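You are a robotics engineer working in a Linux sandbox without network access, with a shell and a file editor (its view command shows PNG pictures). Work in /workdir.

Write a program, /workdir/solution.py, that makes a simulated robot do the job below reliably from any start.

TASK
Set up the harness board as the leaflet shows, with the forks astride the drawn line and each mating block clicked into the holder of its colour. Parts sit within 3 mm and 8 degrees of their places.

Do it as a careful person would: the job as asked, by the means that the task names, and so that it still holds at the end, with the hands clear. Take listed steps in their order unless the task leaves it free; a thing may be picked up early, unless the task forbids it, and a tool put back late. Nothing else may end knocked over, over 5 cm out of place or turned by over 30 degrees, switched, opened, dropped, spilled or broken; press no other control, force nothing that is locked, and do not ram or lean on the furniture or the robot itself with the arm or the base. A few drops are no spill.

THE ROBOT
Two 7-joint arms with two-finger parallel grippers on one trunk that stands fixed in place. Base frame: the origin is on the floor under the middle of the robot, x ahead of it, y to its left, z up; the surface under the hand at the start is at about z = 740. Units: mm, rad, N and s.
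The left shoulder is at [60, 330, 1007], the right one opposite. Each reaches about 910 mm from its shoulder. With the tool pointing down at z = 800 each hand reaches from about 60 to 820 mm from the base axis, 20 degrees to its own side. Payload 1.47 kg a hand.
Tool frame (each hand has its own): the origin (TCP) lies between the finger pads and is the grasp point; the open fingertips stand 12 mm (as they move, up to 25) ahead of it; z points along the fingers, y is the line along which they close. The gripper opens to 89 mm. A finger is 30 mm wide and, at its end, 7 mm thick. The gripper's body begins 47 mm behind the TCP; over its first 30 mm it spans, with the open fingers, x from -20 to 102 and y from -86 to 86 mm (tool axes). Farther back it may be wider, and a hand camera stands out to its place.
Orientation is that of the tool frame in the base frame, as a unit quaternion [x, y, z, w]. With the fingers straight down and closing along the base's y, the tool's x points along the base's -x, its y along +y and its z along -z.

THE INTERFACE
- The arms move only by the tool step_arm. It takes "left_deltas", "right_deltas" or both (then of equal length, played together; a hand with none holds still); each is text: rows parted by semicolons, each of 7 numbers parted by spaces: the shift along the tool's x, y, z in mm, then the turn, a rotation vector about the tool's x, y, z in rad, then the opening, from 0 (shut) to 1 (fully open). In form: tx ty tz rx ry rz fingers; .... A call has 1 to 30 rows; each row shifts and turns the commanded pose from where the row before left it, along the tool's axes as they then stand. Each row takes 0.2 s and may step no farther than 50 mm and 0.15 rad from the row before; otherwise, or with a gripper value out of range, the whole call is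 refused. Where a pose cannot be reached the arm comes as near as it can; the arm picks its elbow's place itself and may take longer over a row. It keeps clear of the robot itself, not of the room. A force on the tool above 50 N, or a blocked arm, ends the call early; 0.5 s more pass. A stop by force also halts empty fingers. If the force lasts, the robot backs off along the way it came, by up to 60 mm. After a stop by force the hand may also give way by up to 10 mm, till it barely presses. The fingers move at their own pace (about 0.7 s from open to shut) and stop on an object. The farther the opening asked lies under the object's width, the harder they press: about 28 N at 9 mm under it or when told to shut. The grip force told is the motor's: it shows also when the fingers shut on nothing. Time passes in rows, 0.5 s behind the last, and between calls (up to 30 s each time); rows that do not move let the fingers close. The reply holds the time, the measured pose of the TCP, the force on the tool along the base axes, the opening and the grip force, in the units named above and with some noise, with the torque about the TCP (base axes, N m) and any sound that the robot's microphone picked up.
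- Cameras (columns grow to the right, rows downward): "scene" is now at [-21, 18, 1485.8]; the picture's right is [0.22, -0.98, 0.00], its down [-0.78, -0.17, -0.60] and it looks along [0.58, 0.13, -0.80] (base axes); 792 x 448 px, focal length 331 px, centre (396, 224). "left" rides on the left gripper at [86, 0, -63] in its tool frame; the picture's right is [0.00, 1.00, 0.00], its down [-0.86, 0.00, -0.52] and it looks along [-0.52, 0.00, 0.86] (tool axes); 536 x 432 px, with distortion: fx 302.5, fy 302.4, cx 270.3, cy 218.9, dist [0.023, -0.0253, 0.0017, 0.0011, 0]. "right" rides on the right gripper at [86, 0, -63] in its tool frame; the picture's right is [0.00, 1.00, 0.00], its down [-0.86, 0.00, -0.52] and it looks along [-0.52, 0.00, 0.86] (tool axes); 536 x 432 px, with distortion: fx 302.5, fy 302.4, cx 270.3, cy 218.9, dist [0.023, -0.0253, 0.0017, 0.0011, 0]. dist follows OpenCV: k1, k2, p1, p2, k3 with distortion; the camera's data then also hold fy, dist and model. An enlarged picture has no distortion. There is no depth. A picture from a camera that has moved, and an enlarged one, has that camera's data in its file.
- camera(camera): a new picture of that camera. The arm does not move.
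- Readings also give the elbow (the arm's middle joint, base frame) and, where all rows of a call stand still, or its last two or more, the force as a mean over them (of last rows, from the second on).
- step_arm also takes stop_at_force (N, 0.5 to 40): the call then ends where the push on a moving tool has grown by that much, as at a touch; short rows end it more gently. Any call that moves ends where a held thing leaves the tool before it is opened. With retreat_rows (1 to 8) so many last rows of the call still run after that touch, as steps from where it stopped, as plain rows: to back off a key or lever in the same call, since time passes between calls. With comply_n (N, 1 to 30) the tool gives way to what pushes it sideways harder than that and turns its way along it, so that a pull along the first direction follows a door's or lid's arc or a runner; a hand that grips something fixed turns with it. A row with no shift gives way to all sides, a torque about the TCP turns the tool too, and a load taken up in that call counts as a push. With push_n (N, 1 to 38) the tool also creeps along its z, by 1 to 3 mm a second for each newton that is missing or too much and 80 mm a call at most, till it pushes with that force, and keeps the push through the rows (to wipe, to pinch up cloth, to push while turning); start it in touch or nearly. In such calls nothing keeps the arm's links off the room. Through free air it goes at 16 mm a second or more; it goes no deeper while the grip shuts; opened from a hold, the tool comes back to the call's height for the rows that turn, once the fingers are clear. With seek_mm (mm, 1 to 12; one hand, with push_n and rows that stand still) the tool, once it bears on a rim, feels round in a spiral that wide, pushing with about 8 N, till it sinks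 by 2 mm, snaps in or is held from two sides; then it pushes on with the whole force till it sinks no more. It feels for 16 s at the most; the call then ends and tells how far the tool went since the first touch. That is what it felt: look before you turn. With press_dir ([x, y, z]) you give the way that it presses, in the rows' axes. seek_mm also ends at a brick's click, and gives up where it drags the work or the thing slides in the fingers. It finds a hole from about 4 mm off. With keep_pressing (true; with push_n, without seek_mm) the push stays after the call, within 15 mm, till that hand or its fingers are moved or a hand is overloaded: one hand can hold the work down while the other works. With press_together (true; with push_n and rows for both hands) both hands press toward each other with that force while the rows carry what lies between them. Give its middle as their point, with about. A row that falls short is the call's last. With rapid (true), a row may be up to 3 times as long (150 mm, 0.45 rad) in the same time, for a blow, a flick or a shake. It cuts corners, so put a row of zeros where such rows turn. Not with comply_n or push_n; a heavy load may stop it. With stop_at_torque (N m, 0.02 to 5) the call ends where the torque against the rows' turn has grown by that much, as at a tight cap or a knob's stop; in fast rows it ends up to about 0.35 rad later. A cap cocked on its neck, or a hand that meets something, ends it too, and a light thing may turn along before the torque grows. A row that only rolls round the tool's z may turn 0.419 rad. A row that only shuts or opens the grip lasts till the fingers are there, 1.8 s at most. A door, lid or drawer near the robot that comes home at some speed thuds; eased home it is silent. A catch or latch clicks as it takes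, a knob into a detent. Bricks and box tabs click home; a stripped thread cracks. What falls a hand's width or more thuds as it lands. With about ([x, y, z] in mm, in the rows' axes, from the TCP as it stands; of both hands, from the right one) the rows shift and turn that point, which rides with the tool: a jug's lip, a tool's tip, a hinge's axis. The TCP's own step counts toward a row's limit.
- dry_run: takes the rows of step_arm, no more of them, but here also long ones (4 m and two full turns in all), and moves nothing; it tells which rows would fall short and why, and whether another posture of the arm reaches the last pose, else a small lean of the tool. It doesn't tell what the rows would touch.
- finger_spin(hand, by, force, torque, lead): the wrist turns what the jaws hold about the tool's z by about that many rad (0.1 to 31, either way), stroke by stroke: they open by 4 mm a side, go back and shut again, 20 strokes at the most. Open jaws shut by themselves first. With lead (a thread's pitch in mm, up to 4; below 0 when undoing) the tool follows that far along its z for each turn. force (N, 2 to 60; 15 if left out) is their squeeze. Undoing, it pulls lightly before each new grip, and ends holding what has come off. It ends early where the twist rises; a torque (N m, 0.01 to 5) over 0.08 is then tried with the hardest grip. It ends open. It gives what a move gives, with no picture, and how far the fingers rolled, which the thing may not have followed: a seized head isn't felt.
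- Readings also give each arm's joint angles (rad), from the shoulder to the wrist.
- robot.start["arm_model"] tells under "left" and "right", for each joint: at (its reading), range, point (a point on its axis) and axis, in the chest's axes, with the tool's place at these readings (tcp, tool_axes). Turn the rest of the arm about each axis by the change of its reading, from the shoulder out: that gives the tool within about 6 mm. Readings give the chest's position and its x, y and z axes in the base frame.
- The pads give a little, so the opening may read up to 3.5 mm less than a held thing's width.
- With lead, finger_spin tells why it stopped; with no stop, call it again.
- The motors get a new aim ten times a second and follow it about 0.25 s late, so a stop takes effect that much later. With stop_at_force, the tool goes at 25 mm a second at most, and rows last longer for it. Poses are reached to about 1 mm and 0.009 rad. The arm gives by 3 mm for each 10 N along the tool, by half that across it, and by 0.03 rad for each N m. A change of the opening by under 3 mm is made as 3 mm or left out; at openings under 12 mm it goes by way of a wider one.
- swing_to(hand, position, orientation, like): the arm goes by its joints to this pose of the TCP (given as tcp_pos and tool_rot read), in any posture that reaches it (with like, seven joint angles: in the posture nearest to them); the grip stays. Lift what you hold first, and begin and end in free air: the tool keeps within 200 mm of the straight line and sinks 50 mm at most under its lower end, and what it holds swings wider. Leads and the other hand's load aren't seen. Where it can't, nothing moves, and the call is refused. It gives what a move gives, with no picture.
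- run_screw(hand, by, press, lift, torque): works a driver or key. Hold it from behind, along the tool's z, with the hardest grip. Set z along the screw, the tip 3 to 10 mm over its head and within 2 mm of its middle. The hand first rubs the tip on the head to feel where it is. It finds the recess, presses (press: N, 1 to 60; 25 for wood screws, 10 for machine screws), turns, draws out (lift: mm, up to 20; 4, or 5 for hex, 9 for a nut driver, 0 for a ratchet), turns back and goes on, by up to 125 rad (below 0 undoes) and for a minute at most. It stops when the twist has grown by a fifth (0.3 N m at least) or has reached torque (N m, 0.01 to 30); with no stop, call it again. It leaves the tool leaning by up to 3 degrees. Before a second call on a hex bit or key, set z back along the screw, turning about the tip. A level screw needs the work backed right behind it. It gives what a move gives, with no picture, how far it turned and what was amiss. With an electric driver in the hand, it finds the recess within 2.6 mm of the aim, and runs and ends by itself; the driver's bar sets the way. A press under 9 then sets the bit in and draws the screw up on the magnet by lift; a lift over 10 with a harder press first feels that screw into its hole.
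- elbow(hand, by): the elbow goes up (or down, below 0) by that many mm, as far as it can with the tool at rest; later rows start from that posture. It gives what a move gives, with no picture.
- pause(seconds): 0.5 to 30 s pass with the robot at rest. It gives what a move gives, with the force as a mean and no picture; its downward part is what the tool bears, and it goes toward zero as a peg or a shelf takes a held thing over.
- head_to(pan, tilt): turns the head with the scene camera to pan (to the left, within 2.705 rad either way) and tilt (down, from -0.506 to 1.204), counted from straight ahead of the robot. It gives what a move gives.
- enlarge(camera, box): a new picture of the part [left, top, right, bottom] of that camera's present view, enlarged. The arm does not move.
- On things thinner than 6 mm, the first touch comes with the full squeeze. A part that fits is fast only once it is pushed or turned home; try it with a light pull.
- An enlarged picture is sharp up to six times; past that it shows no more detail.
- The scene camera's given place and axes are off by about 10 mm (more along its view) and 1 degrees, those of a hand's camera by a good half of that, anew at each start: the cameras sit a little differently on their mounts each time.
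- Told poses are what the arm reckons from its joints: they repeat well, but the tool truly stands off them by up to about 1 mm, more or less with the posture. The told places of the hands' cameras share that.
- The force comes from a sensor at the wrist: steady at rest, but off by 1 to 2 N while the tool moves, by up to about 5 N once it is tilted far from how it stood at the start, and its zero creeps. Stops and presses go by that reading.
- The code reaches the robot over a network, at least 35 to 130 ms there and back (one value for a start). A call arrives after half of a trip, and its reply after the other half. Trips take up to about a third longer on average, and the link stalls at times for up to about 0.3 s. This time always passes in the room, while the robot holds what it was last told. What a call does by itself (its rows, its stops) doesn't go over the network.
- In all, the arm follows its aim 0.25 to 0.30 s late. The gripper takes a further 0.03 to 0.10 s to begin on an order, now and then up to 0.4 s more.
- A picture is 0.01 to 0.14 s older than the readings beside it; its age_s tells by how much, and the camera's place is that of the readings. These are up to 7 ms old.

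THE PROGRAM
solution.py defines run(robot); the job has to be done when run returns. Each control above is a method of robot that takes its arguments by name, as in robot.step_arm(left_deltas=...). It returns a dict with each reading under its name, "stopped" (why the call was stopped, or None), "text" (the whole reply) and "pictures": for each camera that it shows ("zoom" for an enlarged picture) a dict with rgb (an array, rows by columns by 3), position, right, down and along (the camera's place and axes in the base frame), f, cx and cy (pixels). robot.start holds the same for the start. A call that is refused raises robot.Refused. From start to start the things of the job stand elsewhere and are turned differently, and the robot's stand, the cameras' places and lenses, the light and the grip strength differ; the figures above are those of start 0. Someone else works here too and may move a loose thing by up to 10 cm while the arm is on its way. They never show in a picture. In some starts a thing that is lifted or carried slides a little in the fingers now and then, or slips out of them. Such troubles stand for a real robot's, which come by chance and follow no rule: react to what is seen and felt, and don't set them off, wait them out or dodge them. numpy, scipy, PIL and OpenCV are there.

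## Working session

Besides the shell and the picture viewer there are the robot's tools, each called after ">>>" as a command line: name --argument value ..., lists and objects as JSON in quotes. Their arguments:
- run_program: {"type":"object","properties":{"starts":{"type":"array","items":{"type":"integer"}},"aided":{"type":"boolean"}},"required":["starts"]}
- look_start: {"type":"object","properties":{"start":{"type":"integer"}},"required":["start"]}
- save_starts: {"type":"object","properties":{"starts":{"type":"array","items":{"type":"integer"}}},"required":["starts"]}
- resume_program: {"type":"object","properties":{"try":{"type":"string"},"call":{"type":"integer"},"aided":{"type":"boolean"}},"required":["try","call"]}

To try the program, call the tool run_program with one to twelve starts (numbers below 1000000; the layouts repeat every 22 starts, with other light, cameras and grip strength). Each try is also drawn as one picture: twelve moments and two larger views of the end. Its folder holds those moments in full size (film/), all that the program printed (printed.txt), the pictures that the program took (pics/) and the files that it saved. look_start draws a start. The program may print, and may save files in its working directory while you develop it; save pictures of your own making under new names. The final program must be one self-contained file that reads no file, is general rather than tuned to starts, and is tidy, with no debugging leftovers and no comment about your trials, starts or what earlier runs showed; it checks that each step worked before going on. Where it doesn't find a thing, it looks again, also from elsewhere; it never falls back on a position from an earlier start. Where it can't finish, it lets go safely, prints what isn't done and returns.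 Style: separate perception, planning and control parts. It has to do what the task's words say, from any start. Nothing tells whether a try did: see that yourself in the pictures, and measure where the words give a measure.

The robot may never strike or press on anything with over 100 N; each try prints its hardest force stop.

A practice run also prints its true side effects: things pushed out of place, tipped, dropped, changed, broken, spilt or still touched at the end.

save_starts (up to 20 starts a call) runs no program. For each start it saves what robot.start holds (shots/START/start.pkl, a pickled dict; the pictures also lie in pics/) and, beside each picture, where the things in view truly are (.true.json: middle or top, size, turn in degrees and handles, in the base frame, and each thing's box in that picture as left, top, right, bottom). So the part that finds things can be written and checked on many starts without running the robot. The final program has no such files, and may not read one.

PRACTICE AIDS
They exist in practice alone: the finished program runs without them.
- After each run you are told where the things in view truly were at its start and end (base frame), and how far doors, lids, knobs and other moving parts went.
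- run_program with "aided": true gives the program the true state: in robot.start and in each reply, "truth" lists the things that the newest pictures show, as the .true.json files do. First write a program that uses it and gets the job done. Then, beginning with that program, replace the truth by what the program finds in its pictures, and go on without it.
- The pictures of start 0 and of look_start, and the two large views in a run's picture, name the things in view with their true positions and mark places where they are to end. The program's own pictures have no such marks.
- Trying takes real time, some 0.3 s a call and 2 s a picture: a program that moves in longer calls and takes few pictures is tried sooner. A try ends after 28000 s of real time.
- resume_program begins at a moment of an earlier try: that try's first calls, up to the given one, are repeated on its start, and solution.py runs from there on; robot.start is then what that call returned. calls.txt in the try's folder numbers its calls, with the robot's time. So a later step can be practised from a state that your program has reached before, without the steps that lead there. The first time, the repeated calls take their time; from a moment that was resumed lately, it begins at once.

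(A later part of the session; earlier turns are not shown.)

```bash
cd /workdir && cat dev/src/22_board.py dev/src/24_parts.py dev/src/26_map.py
```

```text
# ======================================================================
# Perception: the board, and the cameras' calibration on it
# ======================================================================

BENCH = ((150, -760), (1060, 760))
MAP = Grid(*BENCH, 2.0)


def board_template(yaw, cell):
    """The board from above: wood against table around it, and the stripe."""
    grid = Grid((-200, -200), (200, 200), cell)
    x, y = BOARD_HALF

    def area(half_x, span_y):
        corners = apply(turn('z', yaw), box(half_x, span_y, 0))
        return fill_hulls(grid.size, [grid.pixels(corners)]).astype(np.float32)

    stripe = area(x, (-y, STRIPE_WIDTH - y))
    return 2 * area(x, y) - area(x + 14, y + 14) - stripe, 4 * stripe


def match_board(view, near=None):
    """Rough pose of the board from its outline and stripe, and how well it matches (up to 1)."""
    cell = 3.0
    if near is None:
        grid, yaws = Grid(*BENCH, cell), np.arange(0, 360, 3)
    else:
        grid = Grid(near[:2, 3] - 245, near[:2, 3] + 245, cell)
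        yaws = np.degrees(np.arctan2(near[1, 0], near[0, 0])) + np.arange(-5, 6)
    labels = view.on_plane(view.labels, grid, BOARD_Z)
    wood = (labels == WOOD).astype(np.float32) - (labels == TABLE)
    red = (labels == RED).astype(np.float32)
    best = (-np.inf, None)
    for yaw in yaws:
        body, stripe = board_template(yaw, cell)
        score = (cv2.matchTemplate(wood, body, cv2.TM_CCORR) + cv2.matchTemplate(red, stripe, cv2.TM_CCORR))
        row, column = np.unravel_index(score.argmax(), score.shape)
        share = score.max() / (np.abs(body).sum() + stripe.sum())
        if share > best[0]:
            best = (share, shift(*(grid.place(row, column) + 200), BOARD_Z) @ turn('z', yaw))
    return best[1], best[0]


def sight_rims(view, near, reach):
    """The rims of the board's holes in a view and the board's pose that they give, or None."""
    doubt = (10, 10, 12, 2, 2, 3)
    fit = fit_shape(BOARD, WOOD, [view], near, doubt, reach=reach, noise=0.3)
    fit = fit_shape(BOARD, WOOD, [view], fit.pose, doubt, reach=2, noise=0.3)
    if fit.support < 0.45 or fit.seen < 200:
        return None
    return fit.edges[0].near(fit.pose, 0.8), fit.pose


def level(board):
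    return shift(*board[:2, 3], BOARD_Z) @ turn('z', np.degrees(np.arctan2(board[1, 0], board[0, 0])))


def calibrate(rims, board):
    """Find the cameras' mounting errors and the board's pose that explain the rims seen."""
    cameras = list({edges.view.camera: None for edges in rims})
    doubt = np.r_[30, 30, 0.3, 0.1, 0.1, 5, (7, 7, 10, 0.7, 0.7, 0.7) * len(cameras)]

    def residuals(values):
        for camera, error in zip(cameras, values[6:].reshape(-1, 6)):
            camera.correction = twist(error)
        where = board @ twist(values[:6])
        return np.concatenate([edges.misses(where) / 4 for edges in rims] + [values / doubt])

    values = least_squares(residuals, np.zeros(len(doubt)), x_scale=doubt).x
    residuals(values)
    return level(board @ twist(values[:6]))


def locate_board(views, near):
    """Calibrate the hands' cameras on the board and return its pose, or None if it isn't seen."""
    sightings = []
    for view in views:
        rough, share = match_board(view, near)
        if share > 0.55 and (sighting := sight_rims(view, rough, 9)):
            sightings.append(sighting)
    if {rims.view.camera for rims, _ in sightings} != {view.camera for view in views}:
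        return None
    board = calibrate([rims for rims, _ in sightings], level(sightings[0][1]))
    sightings = filter(None, (sight_rims(view, board, 7) for view in views))
    board = calibrate([rims for rims, where in sightings if apart(where, board)[0] < 12], board)
    for view in views:
        view.mark_fingers()
    return board


# ======================================================================
# Perception: the parts
# ======================================================================

@dataclass(eq=False)
class Part:
    kind: Kind
    colour: int
    pose: np.ndarray
    seat: Seat = None   # where it is home, once it is

    @property
    def middle(self):
        return apply(self.pose, self.kind.shape.middle[None])[0]

    @property
    def corners(self):
        return apply(self.pose, self.kind.shape.corners)

    def holds(self, points, margin):
        """Which of the points lie in the box around the part."""
        local, corners = apply(inverse(self.pose), points), self.kind.shape.corners
        return ((local > corners.min(0) - margin) & (local < corners.max(0) + margin)).all(1)


def table_top(views):
    """The cells of the map that lie on the table."""
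    green = np.any([view.on_plane(view.labels, MAP, TABLE_Z) == TABLE for view in views], axis=0)
    _, regions, stats, _ = cv2.connectedComponentsWithStats(cv2.erode(green.astype(np.uint8), np.ones((15, 15))))
    wide = (regions > 0) & (stats[:, cv2.CC_STAT_AREA] > 1000)[regions]
    outline = fill_hulls(MAP.size, [np.argwhere(wide)[:, ::-1]] if wide.any() else [])
    return cv2.dilate(outline, np.ones((11, 11))) > 0


def colour_clouds(views, colours):
    """For each colour, the points over the table that nearly all views show in it."""
    clouds, on_table = {colour: [] for colour in colours}, table_top(views)
    for z in np.arange(TABLE_Z + 4, BOARD_Z + 62, 6):
        flat = np.array([view.on_plane(view.labels, MAP, z) for view in views])
        against = ((flat == TABLE) | (flat == WOOD) | (flat == PALE)).sum(0, dtype=np.uint8)
        for colour in colours:
            hits = (flat == colour).sum(0, dtype=np.uint8)
            places = MAP.place(*np.nonzero((hits >= 2) & (hits > 2 * against) & on_table))
            clouds[colour].append(np.c_[places, np.full(len(places), z)])
    return {colour: np.vstack(cloud) for colour, cloud in clouds.items()}


def lumps(cloud, limit):
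    """The middles of the densest lumps in a cloud of points."""
    for _ in range(limit):
        counts = np.zeros(MAP.size, np.float32)
        np.add.at(counts, MAP.index(cloud), 1)
        density = cv2.GaussianBlur(counts, (0, 0), 3)
        peak = np.unravel_index(density.argmax(), MAP.size)
        if density[peak] < 0.25:
            return
        regions = cv2.connectedComponents((density > 0.25 * density[peak]).astype(np.uint8))[1]
        distance = np.linalg.norm(cloud[:, :2] - MAP.place(*peak), axis=1)
        lump = (regions[MAP.index(cloud)] == regions[peak]) & (distance < 36)
        yield cloud[lump].mean(0)
        cloud = cloud[~lump & (distance > 16)]


def clearest_views(views, spot, count=6):
    """The nearest views that have a spot in sight."""
    around = spot + box(12, 12, 12)
    showing = [view for view in views if np.isin(view.labels_at(view.project(around)[0]), (UNSEEN, HAND)).sum() < 3]
    return sorted(showing, key=lambda view: np.linalg.norm(view.eye - spot) / view.f)[:count]


def slide_silhouettes(shape, colour, views, poses, spot, cell=1.5, reach=10):
    """Slide each pose, by up to reach cells, to where its silhouettes cover most of the colour.

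    Returns the poses and their gains: the mean area of the colour less that of the background.
    """
    half = 37
    window = Grid(spot[:2] - half * cell, spot[:2] + (half + 0.5) * cell, cell)
    margin = Grid(window.origin - reach * cell, spot[:2] + (half + reach + 0.5) * cell, cell)
    pieces = [apply(poses, piece) for piece in shape.pieces]
    spectrum = 0
    for view in views:
        eye = view.eye
        shadows = [window.pixels(eye + (p - eye) * (spot[2] - eye[2]) / (p[..., 2:] - eye[2])) for p in pieces]
        masks = np.array([fill_hulls(window.size, each) for each in zip(*shadows)], np.float32)
        seen = view.on_plane(view.evidence(colour), margin, spot[2]) * unit(eye - spot)[2]
        spectrum = spectrum + fft.rfft2(seen) * fft.rfft2(masks, margin.size).conj()
    gains = fft.irfft2(spectrum, margin.size)[:, :2 * reach + 1, :2 * reach + 1].reshape(len(poses), -1)
    slid = poses.copy()
    slid[:, :2, 3] += (np.c_[np.divmod(gains.argmax(1), 2 * reach + 1)] - reach) * cell
    return slid, gains.max(1) * cell ** 2 / len(views)


def resting_poses(kind, spot, by_wood):
    """The ways a part can rest with its middle near a spot: on the table, or also on or against wood."""
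    ways = [(rest, TABLE_Z) for rest in kind.rests]
    if by_wood:
        ways += [(rest, BOARD_Z) for rest in kind.rests] + [(UPRIGHT, BOARD_Z - kind.depth)]
        ways += [(turn('x', tilt), TABLE_Z) for tilt in (30, 65, 115)]
    poses = []
    for rest, floor in ways:
        turns = 360 if abs(rest[2, 2]) < 0.99 else 1 if kind.round else 180
        poses += [resting(kind, rest, yaw, *spot[:2], floor) for yaw in range(0, turns, 15)]
    poses = np.array(poses)
    above = spot[2] - apply(poses, kind.shape.middle[None])[:, 0, 2]
    return poses[(above > -16) & (above < 28)]


def cover(part, view):
    """Evidence for a part inside its silhouette and around it, and the area of a pixel in mm."""
    scale = view.f / np.linalg.norm(view.eye - part.middle)
    pixels = [view.project(piece, part.pose)[0] for piece in part.kind.shape.pieces]
    limits = view.labels.shape[::-1]
    left, top = np.clip(np.vstack(pixels).min(0) - 7 * scale, 0, limits).astype(int)
    right, bottom = np.clip(np.vstack(pixels).max(0) + 7 * scale, 0, limits).astype(int)
    weights = view.evidence(part.colour, np.s_[top:bottom, left:right])
    if not weights.size:
        return np.zeros(0), np.zeros(0), 0.0
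    inside = fill_hulls(weights.shape, [piece - (left, top) for piece in pixels])
    distance = cv2.distanceTransform(1 - inside, cv2.DIST_L2, 3) / scale
    core = cv2.erode(inside, np.ones((3, 3))) > 0
    return weights[core], weights[(distance > 2) & (distance < 6)], scale ** -2


def likeness(part, views):
    """How well a part's silhouettes match its colour, up to 1: filled with it, not ringed by it."""
    inside, around, areas = zip(*(cover(part, view) for view in views))
    filled = np.dot(areas, [w.sum() for w in inside])
    whole = np.dot(areas, [0.4 * len(w) + 0.6 * np.abs(w).sum() for w in inside])
    spilled = np.dot(areas, [(w == 1).sum() for w in around])
    return filled / max(whole, 1e-6) - 1.5 * spilled / max(np.dot(areas, [len(w) for w in around]), 1e-6)


def distinct(poses, gains, count):
    """The best few poses that aren't just neighbours of each other."""
    chosen = []
    for index in np.argsort(-gains):
        if len(chosen) == count or gains[index] < 0.85 * gains.max():
            break
        if all(poses[index][:3, 2] @ other[:3, 2] < 0.85 or abs(poses[index][2, 3] - other[2, 3]) > 4
               for other in chosen):
            chosen.append(poses[index])
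    return chosen


def identify(kind, colour, views, spot, by_wood):
    """The likeliest part of a kind at a spot and its score, up to 1; or None."""
    poses = resting_poses(kind, spot, by_wood)
    if not len(poses):
        return None
    poses, gains = slide_silhouettes(kind.shape, colour, views, poses, spot)
    if gains.max() < 60 or likeness(Part(kind, colour, poses[gains.argmax()]), views) < 0.35:
        return None
    doubts = [(4, 4, 0.1, 0.1, 0.1, 10)] + [(4, 4, 5, 10, 10, 10)] * by_wood
    scored = []
    for start in distinct(poses, gains, 3):
        for freedom, doubt in enumerate(doubts):
            fit = fit_shape(kind.shape, colour, views, start, doubt, reach=4, noise=0.4)
            part, start = Part(kind, colour, fit.pose), fit.pose
            scored.append(((likeness(part, views) + fit.support) / 2 - 0.03 * freedom, part))
    return max(scored, key=lambda entry: entry[0])


def wood_tops(views):
    """The cells of the map where the board or a rack has its top."""
    flat = np.array([view.on_plane(view.labels, MAP, BOARD_Z) for view in views])
    wood, table = (flat == WOOD).sum(0), (flat == TABLE).sum(0)
    tops = cv2.morphologyEx(((wood >= 2) & (wood > 4 * table)).astype(np.uint8), cv2.MORPH_CLOSE, np.ones((7, 7)))
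    return cv2.morphologyEx(tops, cv2.MORPH_OPEN, np.ones((13, 13))) > 0


def find_parts(views, board, wanted, known=()):
    """Find the wanted parts, a list of (kind, colour), besides those that are known."""
    by_wood = cv2.dilate(wood_tops(views).astype(np.uint8), np.ones((25, 25))) > 0
    candidates = []
    for colour, cloud in colour_clouds(views, {colour for _, colour in wanted}).items():
        keep = (np.abs(apply(inverse(board), cloud)[:, :2]) > np.add(BOARD_HALF, 3)).any(1)
        keep |= cloud[:, 2] > BOARD_Z + 3
        for part in known:
            keep &= ~part.holds(cloud, 5)
        for spot in lumps(cloud[keep], 40):
            clearest = clearest_views(views, spot)
            candidates += [identify(kind, colour, clearest, spot, bool(by_wood[MAP.index(spot)]))
                           for kind in KINDS if (kind, colour) in wanted and len(clearest) >= 2]
    parts, left = [], list(wanted)
    candidates = list(filter(None, candidates))
    for score, part in sorted(candidates, key=lambda entry: -entry[0]):
        twin = any(other.colour == part.colour and other.holds(part.middle[None], 2)[0] for other in [*parts, *known])
        if score > 0.58 and not twin and (part.kind, part.colour) in left:
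            left.remove((part.kind, part.colour))
            parts.append(part)
    find_parts.candidates = candidates
    return parts


# ======================================================================
# Perception: what else stands on the bench
# ======================================================================

CEILING = 1100.0
WOOD_TOP = BOARD_Z
LEAFLET_LEAN = 25.0


def grown(mask, size):
    """The cells of the map within size mm of those in the mask."""
    return cv2.distanceTransform((~mask).astype(np.uint8), cv2.DIST_L2, 5) * MAP.cell <= size


def footprint(corners):
    return fill_hulls(MAP.size, [MAP.pixels(corners)]) > 0


def open_table(view):
    """The pixels that see through to the table; specks of its colour in a print don't count."""
    table = cv2.morphologyEx((view.labels == TABLE).astype(np.uint8), cv2.MORPH_OPEN, np.ones((2, 2)))
    _, regions, stats, _ = cv2.connectedComponentsWithStats(table)
    return ((stats[:, cv2.CC_STAT_AREA] > 120)[regions] & (regions > 0)).astype(np.uint8)


def carve(views):
    """An upper bound on heights: space that a view sees through to the table is empty."""
    sights = [open_table(view) for view in views]
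    heights = np.full(MAP.size, CEILING, np.float32)
    for z in np.r_[np.arange(TABLE_Z, 810, 5), np.arange(815, CEILING, 20)]:
        empty = np.any([view.on_plane(sight, MAP, z) for view, sight in zip(views, sights)], axis=0)
        heights[empty & (heights > z)] = z
    heights = cv2.medianBlur(heights, 3)
    on_table = table_top(views)
    far_edge = MAP.size[0] - on_table[::-1].argmax(0)
    heights[~on_table & (np.arange(MAP.size[0])[:, None] < far_edge - 10)] = TABLE_Z + 10
    return heights


def agreement(views, points):
    """The share of pairs of views that give a point the same colour class."""
    labels = np.array([view.labels_at(view.project(points)[0]) for view in views])
    counts = np.array([(labels == label).sum(0) for label in range(OTHER, HAND)])
    seen = counts.sum(0)
    return (counts * (counts - 1)).sum() / max((seen * (seen - 1)).sum(), 1)


def leaflets(views, heights):
    """For each leaflet that stands facing the robot, the cells under it and its height over them."""
    rows, columns = np.indices(MAP.size)
    inland = ~grown(~table_top(views), 40)
    count, regions = cv2.connectedComponents(((heights > TABLE_Z) & inland).astype(np.uint8))
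    for card in (regions == region for region in range(1, count)):
        if (heights[card] == CEILING).sum() < 2000:
            continue
        across = np.flatnonzero(card.any(0))
        front = card.argmax(0)[across]
        on_foot = np.abs(front - np.median(front)) < 15
        for limit in (6, 3):
            skew, offset = np.polyfit(across[on_foot], front[on_foot], 1)
            on_foot = np.abs(front - skew * across - offset) < limit
            if on_foot.sum() < 30:
                break
        else:
            behind = rows - skew * columns - offset
            sideways = columns + skew * behind
            under = (behind > 0) & (sideways > across[on_foot][0] - 2) & (sideways < across[on_foot][-1] + 2)
            face = TABLE_Z + behind * MAP.cell / np.tan(np.radians(LEAFLET_LEAN))
            low = np.nonzero(under & (face < 900))
            if agreement(views, np.c_[MAP.place(*low), face[low]][::5]) > 0.7:
                yield under, np.minimum(face * 1.05 - 0.05 * TABLE_Z + 6, CEILING)


def map_heights(views, board, parts, rough):
    """How high things other than the board and the parts stand, and where the racks are.

    The rough map from the head's camera fills in what the hands' cameras leave open.
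    """
    heights = carve(views)
    for part in parts:
        heights[grown(footprint(part.corners), 6)] = TABLE_Z
    heights = cv2.morphologyEx(heights, cv2.MORPH_OPEN, np.ones((3, 3)))
    by_board = grown(footprint(apply(board, BOARD.corners)), 10)
    racks = wood_tops(views) & ~by_board & ~grown(heights > 900, 10)
    heights = np.where(grown(racks, 6), np.minimum(heights, WOOD_TOP), heights)
    heights[by_board] = TABLE_Z
    heights[racks] = WOOD_TOP
    cards = list(leaflets(views, heights))
    heights = np.minimum(heights, np.maximum(cv2.dilate(rough, np.ones((31, 31))), 800))
    for under, face in cards:
        heights[under] = face[under]
    return heights, racks
```

```bash
cd /workdir && cat dev/src/40_space.py dev/src/44_grasps.py dev/src/48_bench.py dev/src/60_control.py
```

```text
# ======================================================================
# Planning: free space, postures and routes
# ======================================================================

class Space:
    """Sideways distance to the nearest obstacle, for points at any height."""
    LEVELS = np.r_[np.arange(TABLE_Z, 830, 2), np.arange(830, CEILING + 1, 15)]

    def __init__(self, heights, solids=()):
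        self.heights = heights.copy()
        for shape, where in solids:
            for piece in shape.pieces:
                corners = apply(where, piece)
                covered = fill_hulls(MAP.size, [MAP.pixels(corners)]) > 0
                self.heights[covered] = np.maximum(self.heights[covered], corners[:, 2].max())
        layers, count = [np.zeros(MAP.size, np.uint8)], -1
        for z in self.LEVELS:
            free = (self.heights <= z).astype(np.uint8)
            if free.sum() == count:
                layers.append(layers[-1])
                continue
            count = free.sum()
            cells = np.minimum(cv2.distanceTransform(free, cv2.DIST_L2, 5), 120)
            layers.append((np.maximum(cells - 0.5, 0) * MAP.cell).astype(np.uint8))
        self.layers = np.array(layers)
        self.layer_at = np.searchsorted(self.LEVELS, TABLE_Z - 1 + np.arange(CEILING - TABLE_Z + 3), 'right')

    def room(self, points, headroom=0.0):
        """Distance from each point to anything that reaches within headroom of its height."""
        height = (points[..., 2] - (headroom + TABLE_Z - 1)).astype(np.int32)
        return self.layers[(self.layer_at[np.clip(height, 0, len(self.layer_at) - 1)], *MAP.index(points))]

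    def clearance(self, poses, points, headroom):
        """Least room around a cloud of points, at each of the poses."""
        poses, points = poses.astype(np.float32), points.astype(np.float32)
        return np.concatenate([self.room(apply(poses[i:i + 400], points), headroom).min(1)
                               for i in range(0, len(poses), 400)] + [np.zeros(0)])

    def arm_is_clear(self, elbows, wrists):
        forearm = elbows[:, None] + np.linspace(0, 1, 6)[:, None] * (wrists - elbows)[:, None]
        return self.room(forearm, 70).min(1) > 60


def strain(joints, swivel):
    """How awkward postures are: 0 is easy, inf is out of the question."""
    margin = np.minimum(joints - JOINT_LOW, JOINT_HIGH - joints)
    q1, q3, q4, q5, q6 = (joints[..., i] for i in (0, 2, 3, 4, 5))
    cost = (2.5 * (1 - swivel) + 0.15 * q5 ** 2 + 0.05 * (q1 ** 2 + q3 ** 2)
            + (np.clip(0.4 - margin, 0, None) ** 2).sum(-1) * 15
            + np.clip(1.25 - q4, 0, None) ** 2 * 6 + np.clip(q4 - 2.5, 0, None) ** 2 * 15
            + np.clip(0.3 - q6, 0, None) ** 2 + np.clip(q6 - 2.0, 0, None) ** 2 * 5)
    allowed = ((margin.min(-1) > 0.12) & (swivel > -0.1) & (q4 > 0.72) & (q4 < 2.85)
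               & (np.abs(q5) < 2.3) & (q6 > -0.9) & (q6 < 2.5))
    return np.where(allowed, cost, np.inf)


def best_postures(side, tools, space, like=None, samples=72):
    """The easiest posture for each tool pose (near like, if given) and its cost."""
    spins = np.linspace(JOINT_LOW[6] + 0.125, JOINT_HIGH[6] - 0.125, samples)
    postures, costs = np.zeros((len(tools), 7)), np.full(len(tools), np.inf)
    wrists = tools[:, :3, 3] - WRIST_TO_TOOL[2] * tools[:, :3, 2]
    within = np.flatnonzero(np.linalg.norm(wrists - SHOULDER[side], axis=1) < 720)
    for index in np.array_split(within, len(within) // 300 + 1) if len(within) else ():
        joints, swivel = solve_arm(side, tools[index], spins)
        cost = strain(joints, swivel)
        liking = 0 if like is None else np.nan_to_num(3 * ((joints - like) ** 2).sum(-1))
        best = (np.arange(len(index)), (cost + liking).argmin(1))
        postures[index], costs[index] = joints[best], cost[best]
    found = np.flatnonzero(np.isfinite(costs))
    if len(found):
        costs[found[~space.arm_is_clear(*forward(side, postures[found])[1:])]] = np.inf
    return postures, costs


def posture_for(side, tool, space, like=None):
    postures, costs = best_postures(side, tool[None], space, like, samples=360)
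    return postures[0] if np.isfinite(costs[0]) else None


def plan_route(side, start, goal, cloud, space):
    """Postures to pass on the way from start to goal, in a detour over the obstacles if need be."""
    def drawn_in(joints, share):
        wrist = forward(side, joints)[2][0] - SHOULDER[side]
        bearing = np.arctan2(wrist[1], wrist[0]) * MIRROR[side][0]
        return joints + share * (np.array([bearing, -0.55, 0, 2.1, 0, 1.6, joints[6]]) - joints)

    def margin(route):
        path = np.vstack([np.linspace(a, b, int(np.abs(b - a).max() / 0.035) + 2)
                          for a, b in zip(route, route[1:])])
        tools, elbows, wrists = forward(side, path)
        away = np.minimum(*(np.abs(path - end).max(1) for end in (start, goal)))
        wanted = np.clip(2 + 80 * away, 0, 18)
        blocked = ~space.arm_is_clear(elbows, wrists) & (away > 0.1)
        return (space.clearance(tools, cloud, 10) - wanted - 30 * blocked).min()

    routes = [[start, goal]]
    for share, inset in ((0.12, 0.3), (0.25, 0.2), (0.25, 0.0), (0.5, 0.1), (0.5, 0.0), (1.0, 0.0)):
        vias = [drawn_in(start + t * (goal - start), share) for t in (inset, 1 - inset)]
        routes.append([start, *vias, goal])
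    margins = []
    for route in routes:
        margins.append(margin(route))
        if margins[-1] >= 0:
            return route
    return routes[int(np.argmax(margins))] if max(margins) > -8 else None


def in_hops(side, route):
    """A route cut into hops so short that the tool stays near a straight line in each."""
    hops = []
    for a, b in zip(route, route[1:]):
        for count in range(1, 12):
            tools = forward(side, np.linspace(a, b, 2 * count + 1))[0][:, :3, 3]
            bulge = np.linalg.norm(tools[1::2] - (tools[:-1:2] + tools[2::2]) / 2, axis=1).max()
            if bulge < 45 and (np.abs(b - a) / count < (1.1, 1.1, 1.1, 1.1, 1.1, 1.1, 2.6)).all():
                break
        hops += list(np.linspace(a, b, count + 1)[1:])
    return hops


def plan_viewpoint(side, mount, target, distance, heading, tilt, space, width=FULL_OPENING):
    """A tool pose from which the hand's camera looks at target about as wished, or None."""
    tools, wishes = [], []
    for swing, lift, farther in product((0, 25, -25, 50, -50), (0, 15, -15, 30), (0, 50, 110)):
        tool = tool_pose((0, 0, 0), heading + swing, tilt + lift)
        spot = apply(tool @ mount, np.array([[0, -0.12, 1]]) * (distance + farther))[0]
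        tools.append(shift(*(target - spot)) @ tool)
        wishes.append(abs(swing) / 25 + abs(lift) / 20 + farther / 40)
    tools = np.array(tools)
    costs = best_postures(side, tools, space)[1] + wishes
    costs[space.clearance(tools, gripper_points(round(width)), 25) < 25] = np.inf
    return tools[costs.argmin()] if np.isfinite(costs.min()) else None


def bearing(side, point):
    """Heading from a shoulder to a point."""
    x, y = point[:2] - SHOULDER[side][:2]
    return np.degrees(np.arctan2(y, x))


# ======================================================================
# Planning: grasps, and the moves that bring a part to its seat
# ======================================================================

TILTS = (-40.0, 68.0)   # from the camera's side down to the camera's side up
OVER_FLOOR = 3.0        # least height of a fingertip over what a part rests on
CRUISE_Z = 832.0        # the hand and its load travel above this height
REGRASP = 3.0           # the cost of putting a part down and taking it again


@dataclass(frozen=True, eq=False)
class Grasp:
    tool: np.ndarray    # in the part's frame
    grip: Grip
    cost: float

    @property
    def opening(self):
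        return self.grip.span + 12


def symmetric_turns(kind):
    return [turn('z', angle) for angle in range(0, 360, kind.symmetry)]


def floors_of(kind):
    """The planes, as (up, height) in the part's frame, on which it rests or sits when home."""
    turns = [grip.frame for grip in kind.grips] if kind.round else symmetric_turns(kind)
    ups = [sign * turned[:3, :3] @ rest[2, :3] for rest in kind.rests for turned in turns
           for sign in ((1, -1) if kind.round else (1,))]
    ups = np.unique(np.round(ups, 4) + 0.0, axis=0)
    return [(up, (kind.shape.corners @ up).min()) for up in ups] + [(np.array([0.0, 0.0, 1.0]), kind.depth)]


def best_bite(grip, axes, floors):
    """The tool's pose with these axes at which the pads cover most of a grip's faces, and that area."""
    tip = fingertip(grip.width)
    face = np.array(list(product(*(np.arange(0.5 - half, half) for half in grip.half))))
    face = apply(inverse(axes) @ grip.frame, np.insert(face, 1, 0, axis=1))
    offsets = np.array(list(product(np.arange(-12, 12.1, 2), [0], np.arange(-45, -8, 0.5))))
    relative = face - offsets[:, None]
    on_pad = (np.abs(relative[..., 0]) < 15) & (relative[..., 2] < tip) & (relative[..., 2] > tip - 24)
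    areas = on_pad.sum(1) - 0.3 * np.abs(offsets[:, 0]) - 0.1 * offsets[:, 2]
    corners = apply(axes, (box(16, 0, (tip, tip)) + offsets[:, None]).reshape(-1, 3))
    for up, height in floors:
        areas[(corners @ up).reshape(len(offsets), -1).min(1) < height + OVER_FLOOR] = 0
    return axes @ shift(*offsets[areas.argmax()]), areas.max()


@lru_cache(maxsize=None)
def grasps_of(kind):
    """The grasps that work between any two ways of resting or sitting."""
    grasps, floors = [], floors_of(kind)
    for grip, angle in product(kind.grips, np.arange(28) * 90 / 7):
        axes = grip.frame @ turn('y', angle)
        facing = [(up, height) for up, height in floors
                  if up @ axes[:3, 2] < -np.cos(np.radians(TILTS[1])) and abs(up @ axes[:3, 1]) < 0.1]
        bites = []
        for pair in combinations_with_replacement(facing, 2):
            tool, area = best_bite(grip, axes, pair)
            if area > 50 and all(apart(tool, other)[0] > 0.1 for other, _ in bites):
                bites.append((tool, area))
        grasps += [Grasp(tool @ turn('z', flip), grip, 150 / area) for tool, area in bites for flip in (0, 180)]
    return grasps


@lru_cache(maxsize=None)
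def gripping_points(grip):
    """Points on the fingers, open and shut, and on the rest of the hand."""
    opening = grip.span + 12
    fingers = finger_pieces(opening) + finger_pieces(grip.width)[::4]
    return (np.vstack([surface_points(piece, 8) for piece in fingers]),
            np.vstack([surface_points(piece, 16) for piece in housing_pieces(opening)]))


def tilt_of(tools):
    return np.degrees(np.arctan2(tools[..., 2, 0], -tools[..., 2, 2]))


def upright_enough(tools):
    tilts = tilt_of(tools)
    return (tilts > TILTS[0]) & (tilts < TILTS[1]) & (np.abs(tools[..., 2, 1]) < 0.4)


def holding_costs(side, grasps, poses, space, fine):
    """What it costs (grasps, poses) to hold a part at each pose; fine work wants an upright hand."""
    tools = poses[None] @ np.array([grasp.tool for grasp in grasps])[:, None]
    costs = np.where(upright_enough(tools), 0.0, np.inf)
    costs += (tilt_of(tools) / (28 if fine else 70)) ** 2 + (tools[..., 2, 1] / 0.15) ** 2
    open_ = np.isfinite(costs)
    costs[open_] += 0.5 * best_postures(side, tools[open_], space, samples=48)[1]
    for grip in {grasp.grip for grasp in grasps}:
        open_ = np.isfinite(costs) & np.array([grasp.grip is grip for grasp in grasps])[:, None]
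        fingers, housing = gripping_points(grip)
        room = np.minimum(space.clearance(tools[open_], fingers, 1.5), space.clearance(tools[open_], housing, 4) - 2)
        costs[open_] += np.where(room >= 2, 12 / np.maximum(room, 2) ** 1.3, np.inf)
    return costs


def free_spots(space, count):
    """Places on the table with room around them, well apart and within easy reach."""
    places = np.array(list(product(range(270, 700, 15), range(-450, 451, 15), [TABLE_Z + 2])), float)
    room = space.room(places).astype(float)
    merit = np.where(room > 40, np.minimum(room, 100) - 0.08 * np.abs(places[:, :2] - (420, 0)).sum(1), -np.inf)
    spots = []
    while len(spots) < count and np.isfinite(merit.max()):
        spots.append(places[merit.argmax(), :2])
        merit[np.linalg.norm(places[:, :2] - spots[-1], axis=1) < 120] = -np.inf
    return spots


@dataclass
class Move:
    """One arm holds a part in a grasp and brings it to a pose: its seat or a stop on the table."""
    cost: float
    side: str
    grasp: Grasp
    goal: np.ndarray
    final: bool


class Errand:
    """The ways of bringing a part to a seat: directly, or after one or two stops on the table.

    Without a seat, the part is only to be put out of the way.
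    """

    def __init__(self, part, seat_pose, space):
        self.kind, self.space = part.kind, space
        self.seating = seat_pose is not None
        self.spin = np.eye(4)
        if self.kind.round and abs(part.pose[2, 2]) < 0.9:
            self.spin = turn('z', np.degrees(np.arctan2(part.pose[2, 1], part.pose[2, 0])))
        self.grasps = [Grasp(self.spin @ grasp.tool, grasp.grip, grasp.cost) for grasp in grasps_of(self.kind)]
        goals = [seat_pose @ turned for turned in symmetric_turns(self.kind)] if self.seating else []
        goals = np.array(goals) if goals else np.vstack([self._stops(1), self._stops(2)])
        self.stages = [(goals, np.zeros(len(goals)))]

    def _stops(self, stage):
        """Poses on the table: upright ones one move from the seat, lying ones two moves from it."""
        rests = [UPRIGHT] if stage == 1 else [self.kind.rests[1] @ turned @ inverse(self.spin)
                                              for turned in symmetric_turns(self.kind)]
        return np.array([resting(self.kind, rest, yaw, *spot, TABLE_Z) for rest in rests for yaw in range(0, 360, 30)
                         for spot in free_spots(self.space, 8 if stage == 1 else 4)]).reshape(-1, 4, 4)

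    def _stage(self, stage):
        """The goals of a stage and what it costs to go on from each."""
        if stage == len(self.stages):
            stops = self._stops(stage)
            worth = np.full(len(stops), np.inf)
            usable = [grasp for grasp in self.grasps if upright_enough(stops @ grasp.tool).any()]
            for side in SIDES:
                moves = sorted(self._onward(side, usable, stage - 1), key=lambda move: move.cost)[:30]
                if moves:
                    costs = holding_costs(side, [move.grasp for move in moves], stops, self.space, False)
                    worth = np.minimum(worth, (costs.T + [move.cost for move in moves]).min(1))
            self.stages.append((stops[np.isfinite(worth)], worth[np.isfinite(worth)] + REGRASP))
        return self.stages[stage]

    def _onward(self, side, grasps, stage):
        """For each grasp that has one, the best move to a goal of a stage."""
        goals, worth = self._stage(stage)
        if not grasps or not len(goals):
            return []
        final = self.seating and stage == 0
        costs = holding_costs(side, grasps, goals, self.space, final) + worth
        return [Move(row.min() + grasp.cost, side, grasp, goals[row.argmin()], final)
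                for grasp, row in zip(grasps, costs) if np.isfinite(row.min())]

    def _best(self, starts, stops):
        """The cheapest move, given what it costs each arm to get each grasp."""
        best = None
        for stage in range(1 + stops * self.seating):
            if best is not None and best.cost < 4 + stage * (REGRASP + 1.5):
                break
            for side, costs in starts.items():
                for move in self._onward(side, sorted(costs, key=costs.get)[:80], stage):
                    move.cost += costs[move.grasp]
                    if best is None or move.cost < best.cost:
                        best = move
        return best

    def from_rest(self, where, stops=2, extra=lambda side, tool: 0):
        """The best first move for the part at this pose, or None."""
        starts = {}
        for side in SIDES:
            costs = holding_costs(side, self.grasps, where[None], self.space, False)[:, 0]
            starts[side] = {grasp: cost + extra(side, where @ grasp.tool)
                            for grasp, cost in zip(self.grasps, costs) if np.isfinite(cost)}
        return self._best(starts, stops)

    def from_hand(self, side, grasp):
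        """The best move for the part as an arm holds it, or None."""
        return self._best({side: {grasp: 1.0}}, 2)


def hover_over(tool, cloud):
    """The pose straight above a tool pose at which the hand and its load clear all parts."""
    return shift(z=max(45.0, CRUISE_Z - apply(tool, cloud)[:, 2].min())) @ tool


@dataclass
class Bench:
    """What is known of the bench."""
    board: np.ndarray
    parts: list
    heights: np.ndarray
    racks: np.ndarray

    def space(self, without=None):
        solids = [(part.kind.shape, part.pose) for part in self.parts if part is not without]
        return Space(self.heights, solids + [(BOARD, self.board)])

    def move_board(self, board):
        self.board = board
        for part in self.parts:
            if part.seat is not None:
                part.pose = board @ part.seat.pose

    def loose_parts(self):
        return [part for part in self.parts if part.seat is None]

    def remoteness(self, seat):
        return min(np.linalg.norm((self.board @ seat.pose)[:2, 3] - SHOULDER[side][:2]) for side in SIDES)

    def errand(self, part, seat):
        return Errand(part, None if seat is None else self.board @ seat.pose, self.space(without=part))


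def plan_next(bench, seats):
    """The part to take next, the seat that it is meant for and the first move; or None.

    The remotest seat is served first, while the board is still clear. A part that lies on
    the board, or next to one that can't be taken, is put out of the way (its seat is None).
    """
    def cheapest(parts, seat):
        errands = {part: bench.errand(part, seat) for part in parts}
        best = None
        for stops in (0, 2):
            for part, errand in errands.items():
                move = errand.from_rest(part.pose, stops) if best is None or best[2].cost > 8 or not stops else None
                if move is not None and (best is None or move.cost < best[2].cost):
                    best = part, seat, move
        return best

    def suits(part, seat):
        return part.kind is seat.kind and part.colour == seat.colour

    loose = bench.loose_parts()
    on_board = [part for part in loose if (np.abs(apply(inverse(bench.board), part.corners)[:, :2])
                                           < np.subtract(BOARD_HALF, 8)).all(1).any()]
    seats = sorted(seats, key=bench.remoteness, reverse=True)
    wishes = [([part for part in on_board if suits(part, seat)], seat) for seat in seats] + [(on_board, None)]
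    wishes += [([part for part in loose if suits(part, seat)], seat) for seat in seats]
    needed = [part for part in loose if any(suits(part, seat) for seat in seats)]
    wishes += [([part for part in loose if any(0 < np.linalg.norm(part.middle - other.middle) < 110
                                               for other in needed)], None)]
    return next(filter(None, (cheapest(parts, seat) for parts, seat in wishes)), None)


# ======================================================================
# Control: the arms and the cameras
# ======================================================================

class Setback(Exception):
    """A step didn't work out; the job looks again and carries on."""


class Head:
    SIZE = (792, 448)

    def __init__(self, robot):
        self.robot = robot
        self.camera = Camera('scene')
        self.wide = None

    def turn_to(self, pan, tilt):
        self.robot.head_to(pan=pan, tilt=tilt)

    def look(self):
        self.wide = View(self.camera, self.robot.camera(camera='scene')['pictures']['scene'])
        return self.wide

    def look_closely(self, points):
        """An enlarged picture of the region around some points."""
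        frame = framing(self.wide.project(points)[0], self.SIZE)
        return View(self.camera, self.robot.enlarge(camera='scene', box=frame)['pictures']['zoom'])


def framing(pixels, size):
    """The box with the picture's proportions that holds these pixels, at most six times enlarged."""
    size = np.array(size, float)
    low, high = np.clip(pixels.min(0), 0, size), np.clip(pixels.max(0), 0, size)
    half = size * np.clip(((high - low) / size).max(), 1 / 6, 1) / 2
    centre = np.clip((low + high) / 2, half, size - half)
    return [int(round(v)) for v in np.r_[centre - half, centre + half]]


class Arm:
    SIZE = (536, 432)

    def __init__(self, robot, side):
        self.robot, self.side = robot, side
        self.camera = Camera(side)
        self.opening = FULL_OPENING
        self._read(robot.start)
        self.wide = View(self.camera, robot.start['pictures'][side], self.tool, self.width)

    def _read(self, reply):
        side = self.side
        self.tool = pose(Rotation.from_quat(reply[f'{side}_tool_rot']).as_matrix(), reply[f'{side}_tcp_pos'])
        self.joints = np.array(reply[f'{side}_joint angles'], float)
        self.width = reply[f'{side}_width']
        self.force = np.array(reply[f'{side}_wrist_force'], float)
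        return reply

    def look(self):
        reply = self.robot.camera(camera=self.side)
        self.wide = View(self.camera, reply['pictures'][self.side], self.tool, self.width)
        return self.wide

    def look_closely(self, points):
        """An enlarged picture of the region around some points."""
        local = apply(inverse(self.tool @ self.camera.mount @ self.camera.correction), points)
        pixels = local[:, :2] / local[:, 2:] * self.wide.f + self.wide.matrix[:2, 2]
        reply = self.robot.enlarge(camera=self.side, box=framing(pixels, self.SIZE))
        return View(self.camera, reply['pictures']['zoom'], self.tool, self.width)

    def _play(self, rows, **options):
        """Run rows of shifts and turns; tells whether they were stopped."""
        lines = [' '.join(f'{v:.5f}' for v in (*row, self.opening / FULL_OPENING)) for row in rows]
        for first in range(0, len(lines), 30):
            text = {f'{self.side}_deltas': ';'.join(lines[first:first + 30])}
            if self._read(self.robot.step_arm(**text, **options))['stopped']:
                return True
        return False

    def _rows_to(self, target, step):
        change = inverse(self.tool) @ target
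        spin = Rotation.from_matrix(change[:3, :3]).as_rotvec()
        count = int(max(1, np.ceil(np.linalg.norm(change[:3, 3]) / step), np.ceil(np.linalg.norm(spin) / 0.1)))
        return [np.r_[Rotation.from_rotvec(-spin * i / count).apply(change[:3, 3]), spin] / count
                for i in range(count)]

    def move(self, target, step=25.0, **options):
        """Go in a straight line; tells whether something stopped the move."""
        return self._play(self._rows_to(target, step), **options)

    def set_opening(self, width):
        self.opening = float(np.clip(width, 0, FULL_OPENING))
        self._play([np.zeros(6)])

    def swing(self, joints, tool=None):
        """Go by the joints to a nearby posture."""
        tool = forward(self.side, joints)[0][0] if tool is None else tool
        try:
            reply = self.robot.swing_to(hand=self.side, position=tool[:3, 3].tolist(), like=joints.tolist(),
                                        orientation=Rotation.from_matrix(tool[:3, :3]).as_quat().tolist())
        except self.robot.Refused as refusal:
            raise Setback(f'the {self.side} arm cannot get there ({refusal})') from None
        return bool(self._read(reply)['stopped'])

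    def travel(self, target, space, like=None, load=np.zeros((0, 3))):
        """Go to a tool pose around the obstacles; load holds the points of a carried part."""
        goal = posture_for(self.side, target, space, like)
        cloud = np.vstack([gripper_points(round(self.width)), load])
        route = None if goal is None else plan_route(self.side, self.joints, goal, cloud, space)
        if route is None:
            raise Setback(f'the {self.side} arm has no free way')
        hops = in_hops(self.side, route)
        for joints in hops:
            if self.swing(joints, target if joints is hops[-1] else None):
                raise Setback(f'the {self.side} arm was stopped on its way')
        distance, angle = apart(self.tool, target)
        if distance > 8 or angle > 4:
            raise Setback(f'the {self.side} arm fell short')
```

```bash
cd /workdir && cat dev/e6.py dev/rec.py dev/sv.py dev/t13.py dev/dbg.py; ls dev dev/cal | head -100
```

```text
def run(robot):
    head = Head(robot); arms = {s: Arm(robot, s) for s in SIDES}
    space = Space(np.full(MAP.size, 900, np.float32))
    park = {s: tool_pose((230, 520 * SIGN[s], 1080), 60 * SIGN[s] * 0) for s in SIDES}
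    for s in SIDES: arms[s].travel(park[s], space)
    head.turn_to(0.0, 0.92)
    wide = head.look()
    rough, share = match_board(wide)
    v = head.look_closely(apply(rough, box(190, 150, 0)))
    views = [wide] + [head.look_closely(box((250, 950), y, (740, 800))) for y in ((-620, 20), (-20, 620))]
    heights, on_table = map_heights(views)
    space = Space(heights)
    centre = rough[:3, 3]
    for s in SIDES:
        arm = arms[s]; g = SIGN[s]; b = bearing(s, centre)
        wishes = [(np.array([450., 300 * g, 740]), 430, -10 * g, 10), (np.array([760., 330 * g, 740]), 400, 20 * g, 10),
                  (np.array([620., 330 * g, 740]), 420, 80 * g, 5),
                  (centre, 260, b + 70 * g, 10), (centre, 300, b, -5), (centre, 260, b - 70 * g, 10), (centre, 280, b - 130 * g, 25),
                  (np.array([600., 280 * g, 740]), 420, -90 * g, 5)]
        for target, distance, heading, tilt in wishes:
            tool = plan_viewpoint(s, arm.camera.mount, target, distance, heading, tilt, space)
            if tool is None: print('no viewpoint', s, target, heading); continue
            try: arm.travel(tool, space)
            except Setback as e: print(e, target, heading); continue
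            arm.look()
        arm.travel(park[s], space)


# ---------------- development wrapper (not part of the final program) ----------------
import pickle as _pk, time as _tm, traceback as _tb
np.set_printoptions(precision=2, suppress=True, linewidth=170)
class _Rec:
    def __init__(s, robot):
        s._r = robot; s.start = robot.start; s.Refused = robot.Refused; s.log = [('start', {}, s._strip(robot.start))]; s.t = 0
    def _strip(s, r):
        r = dict(r)
        if r.get('pictures'):
            r['pictures'] = {k: {**v, 'rgb': cv2.imencode('.png', np.ascontiguousarray(v['rgb']), [cv2.IMWRITE_PNG_COMPRESSION, 1])[1].tobytes()} for k, v in r['pictures'].items()}
        return r
    def __getattr__(s, name):
        def call(**kw):
            t = _tm.time()
            try: r = getattr(s._r, name)(**kw)
            except s.Refused as e:
                s.log.append((name, kw, str(e))); raise
            s.t += _tm.time() - t
            s.log.append((name, kw, s._strip(r))); return r
        return call
_run = run
def run(robot):
    rec = _Rec(robot); t = _tm.time()
    globals()['REC'] = rec
    try: _run(rec)
    except Exception: print(_tb.format_exc()[-1500:])
    finally:
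        _pk.dump(rec.log, open('rec.pkl', 'wb'))
        print('calls', len(rec.log), 'real', round(_tm.time() - t), 'in robot', round(rec.t))
from dbg import *
def truth(n):
    th=json.load(open(f'/workdir/shots/{n%22}/pics/000_scene.true.json'))['things']
    out=[]
    for t in th:
        nm=t['name']
        if 'board' in nm or 'rack' in nm: continue
        kind=POST if 'post' in nm else FORK if 'fork' in nm else HOLDER if 'holder' in nm else BLOCK
        col=YELLOW if kind is POST else DARK if kind is FORK else COLOURS[nm.split()[0]]
        out.append((kind,col,np.array(t['centre']),t['yaw'],t['tilt']))
    return out,th[0]
def toolof(r,s): return pose(Rotation.from_quat(r[f'{s}_tool_rot']).as_matrix(),r[f'{s}_tcp_pos'])
def survey(n):
    L=load_rec(sorted(glob.glob(f'/workdir/runs/01[345]_start{n}'))[-1])
    cams={s:Camera(s) for s in ('scene','left','right')}; last=L[0][2]
    for s in SIDES: View(cams[s],last['pictures'][s],toolof(last,s),last[f'{s}_width'])
    views={s:[] for s in cams}
    for name,kw,r in L[1:]:
        if isinstance(r,str): continue
        if 'left_tool_rot' in r: last=r
        if name in('camera','enlarge'):
            s=kw['camera'];p=list(r['pictures'].values())[0]
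            views[s].append(View(cams[s],p) if s=='scene' else View(cams[s],p,toolof(last,s),last[f'{s}_width']))
    return cams,views
def calibrated(n,verbose=False):
    import os
    cams,views=survey(n)
    fn=f'/workdir/dev/cal/{n}.pkl'
    V=views['left']+views['right']
    if os.path.exists(fn) and not verbose:
        cor,board=pickle.load(open(fn,'rb'))
        for s in SIDES: cams[s].correction=cor[s]
        for v in V: v.mark_fingers()
    else:
        rough,_=match_board(views['scene'][0]);t=time.time()
        board=locate_board(V,rough);t=time.time()-t
        pickle.dump(({s:cams[s].correction for s in SIDES},board),open(fn,'wb'))
        if verbose:
            S=[sight_rims(v,board,3) for v in V];tb=truth(n)[1]
            print(n,round(t,1),np.r_[board[:2,3]-tb['centre'][:2],(yaw_of(board)-tb['yaw']+180)%360-180],*[vec(cams[s].correction).round(1) for s in SIDES],' '.join('-' if x is None else '%.0f'%(10*x[0].misses(board).std()) for x in S))
    return cams,views,board
if __name__=='__main__':
    for n in range(22,44):
        c,v,b=calibrated(n,True)
from t10 import *
def simulate(n):
    cor,board=pickle.load(open(f'/workdir/dev/cal/{n}.pkl','rb'));h,racks=pickle.load(open(f'/workdir/dev/cal/h{n}.pkl','rb'))
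    b=Bench(board,loadparts(n),h,racks);out=[];t=time.time();hops=0
    for step in leaflet_steps():
        for it in range(16):
            seats=[s for s in step if not any(p.seat is s for p in b.parts) and any(p.kind is s.kind and p.colour==s.colour for p in b.loose_parts())]
            if not seats: break
            r=plan_next(b,seats)
            if r is None: out.append('FAIL'+str([(p.kind.name,p.middle.round().tolist()) for p in b.loose_parts() if p.kind is step[0].kind]));break
            part,seat,m=r;hops+=1
            t0,t1=tilt_of(part.pose@m.grasp.tool),tilt_of(m.goal@m.grasp.tool)
            if not m.final or m.cost>5 or abs(t1)>15: out.append(f"{part.kind.name[0]}{m.side[0].upper()}{t0:.0f}{'>' if m.final else '~' if seat else '!'}{t1:.0f}({m.cost:.0f})")
            part.pose=m.goal
            if m.final: part.seat=seat
    return f'{n} {time.time()-t:.0f}s {hops}: '+' '.join(out)
if __name__=='__main__':
    from multiprocessing import Pool
    ns=[int(a) for a in sys.argv[1:]] or range(22,44)
    with Pool(2) as P:
        for r in P.imap(simulate,ns): print(r,flush=True)
import sys,pickle,json,time,glob
sys.path.insert(0,'/workdir/dev')
from lib import *
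from mont import mont
np.set_printoptions(precision=2,suppress=True,linewidth=170)
PAL=np.array([[0,0,0],[128,0,128],[60,110,70],[60,120,190],[0,0,255],[0,255,0],[255,60,0],[0,255,255],[60,60,60],[230,230,230],[255,255,0]],np.uint8)
def bgr(v,gam=0.8): return (255*(np.clip(v.image[...,::-1],0,255)/255.)**gam).astype('uint8').copy()
def lab(v): return PAL[v.labels]
def draw(v,shape,T,fit=None,im=None,col=(255,255,255),k=1):
    if im is None: im=cv2.resize(bgr(v),None,fx=k,fy=k,interpolation=cv2.INTER_CUBIC)
    eye=apply(inverse(T),v.eye[None])[0];s=eye-shape.points
    fa,fb=(shape.face_a*s).sum(1)>0,(shape.face_b*s).sum(1)>0
    c=(fa!=fb)|(fa&fb&(shape.sharp|shape.rim));P=shape.points[c]
    px,d=v.project(P,T);ok=(shape.first_hit(eye,P+0.2*shape.outward[c])>1-1/d)|shape.rim[c]
    for u in px[ok]:
        u=np.rint((u+.5)*k-.5).astype(int)
        if 0<=u[0]<im.shape[1] and 0<=u[1]<im.shape[0]: cv2.circle(im,tuple(int(a) for a in u),1,col,-1)
    if fit is not None:
        for e in fit.edges:
            if e.view is v:
                px,_=v.project(e.points,T);m=e.misses(T)*e.scale
                for u,n,mm,o in zip(px,e.normals,m,e.outline):
                    w=np.rint((u+n*mm+.5)*k-.5).astype(int);cv2.circle(im,tuple(int(a) for a in w),1,(255,0,255) if o else (255,200,0),-1)
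    return im
def vec(T): return np.r_[T[:3,3],Rotation.from_matrix(T[:3,:3]).as_rotvec(degrees=True)]
def yaw_of(T): return np.degrees(np.arctan2(T[1,0],T[0,0]))
def load_rec(d):
    L=pickle.load(open(d+'/rec.pkl','rb'))
    for n,kw,r in L:
        if isinstance(r,dict) and r.get('pictures'):
            for p in r['pictures'].values(): p['rgb']=cv2.imdecode(np.frombuffer(p['rgb'],np.uint8),1)
    return L
dev:
a.png
b.png
base.py
build.sh
cal
cal1.py
cams0.pkl
dbg.py
e1.py
e2.py
e3.py
e4.py
e5.py
e6.py
ik0.py
kin0.py
l2.py
layouts.txt
lib.py
lm.py
m.py
m0.png
m1.png
m2.png
m3.png
mont.py
rec.py
rect.py
s0.py
src
sv.py
t.py
t1.py
t10.py
t11.py
t12.py
t13.py
t2.py
t3.py
t4.py
t5.py
t6.py
t7.py
t8.py
t9.py

dev/cal:
22.pkl
23.pkl
24.pkl
25.pkl
26.pkl
27.pkl
28.pkl
29.pkl
30.pkl
31.pkl
32.pkl
33.pkl
34.pkl
35.pkl
36.pkl
37.pkl
38.pkl
39.pkl
40.pkl
41.pkl
42.pkl
43.pkl
h22.pkl
h23.pkl
h24.pkl
h25.pkl
h26.pkl
h27.pkl
h28.pkl
h29.pkl
h30.pkl
h31.pkl
h32.pkl
h33.pkl
h34.pkl
h35.pkl
h36.pkl
h37.pkl
h38.pkl
h39.pkl
h40.pkl
h41.pkl
h42.pkl
h43.pkl
p22.pkl
p23.pkl
p24.pkl
p25.pkl
p26.pkl
p27.pkl
p28.pkl
p29.pkl
```

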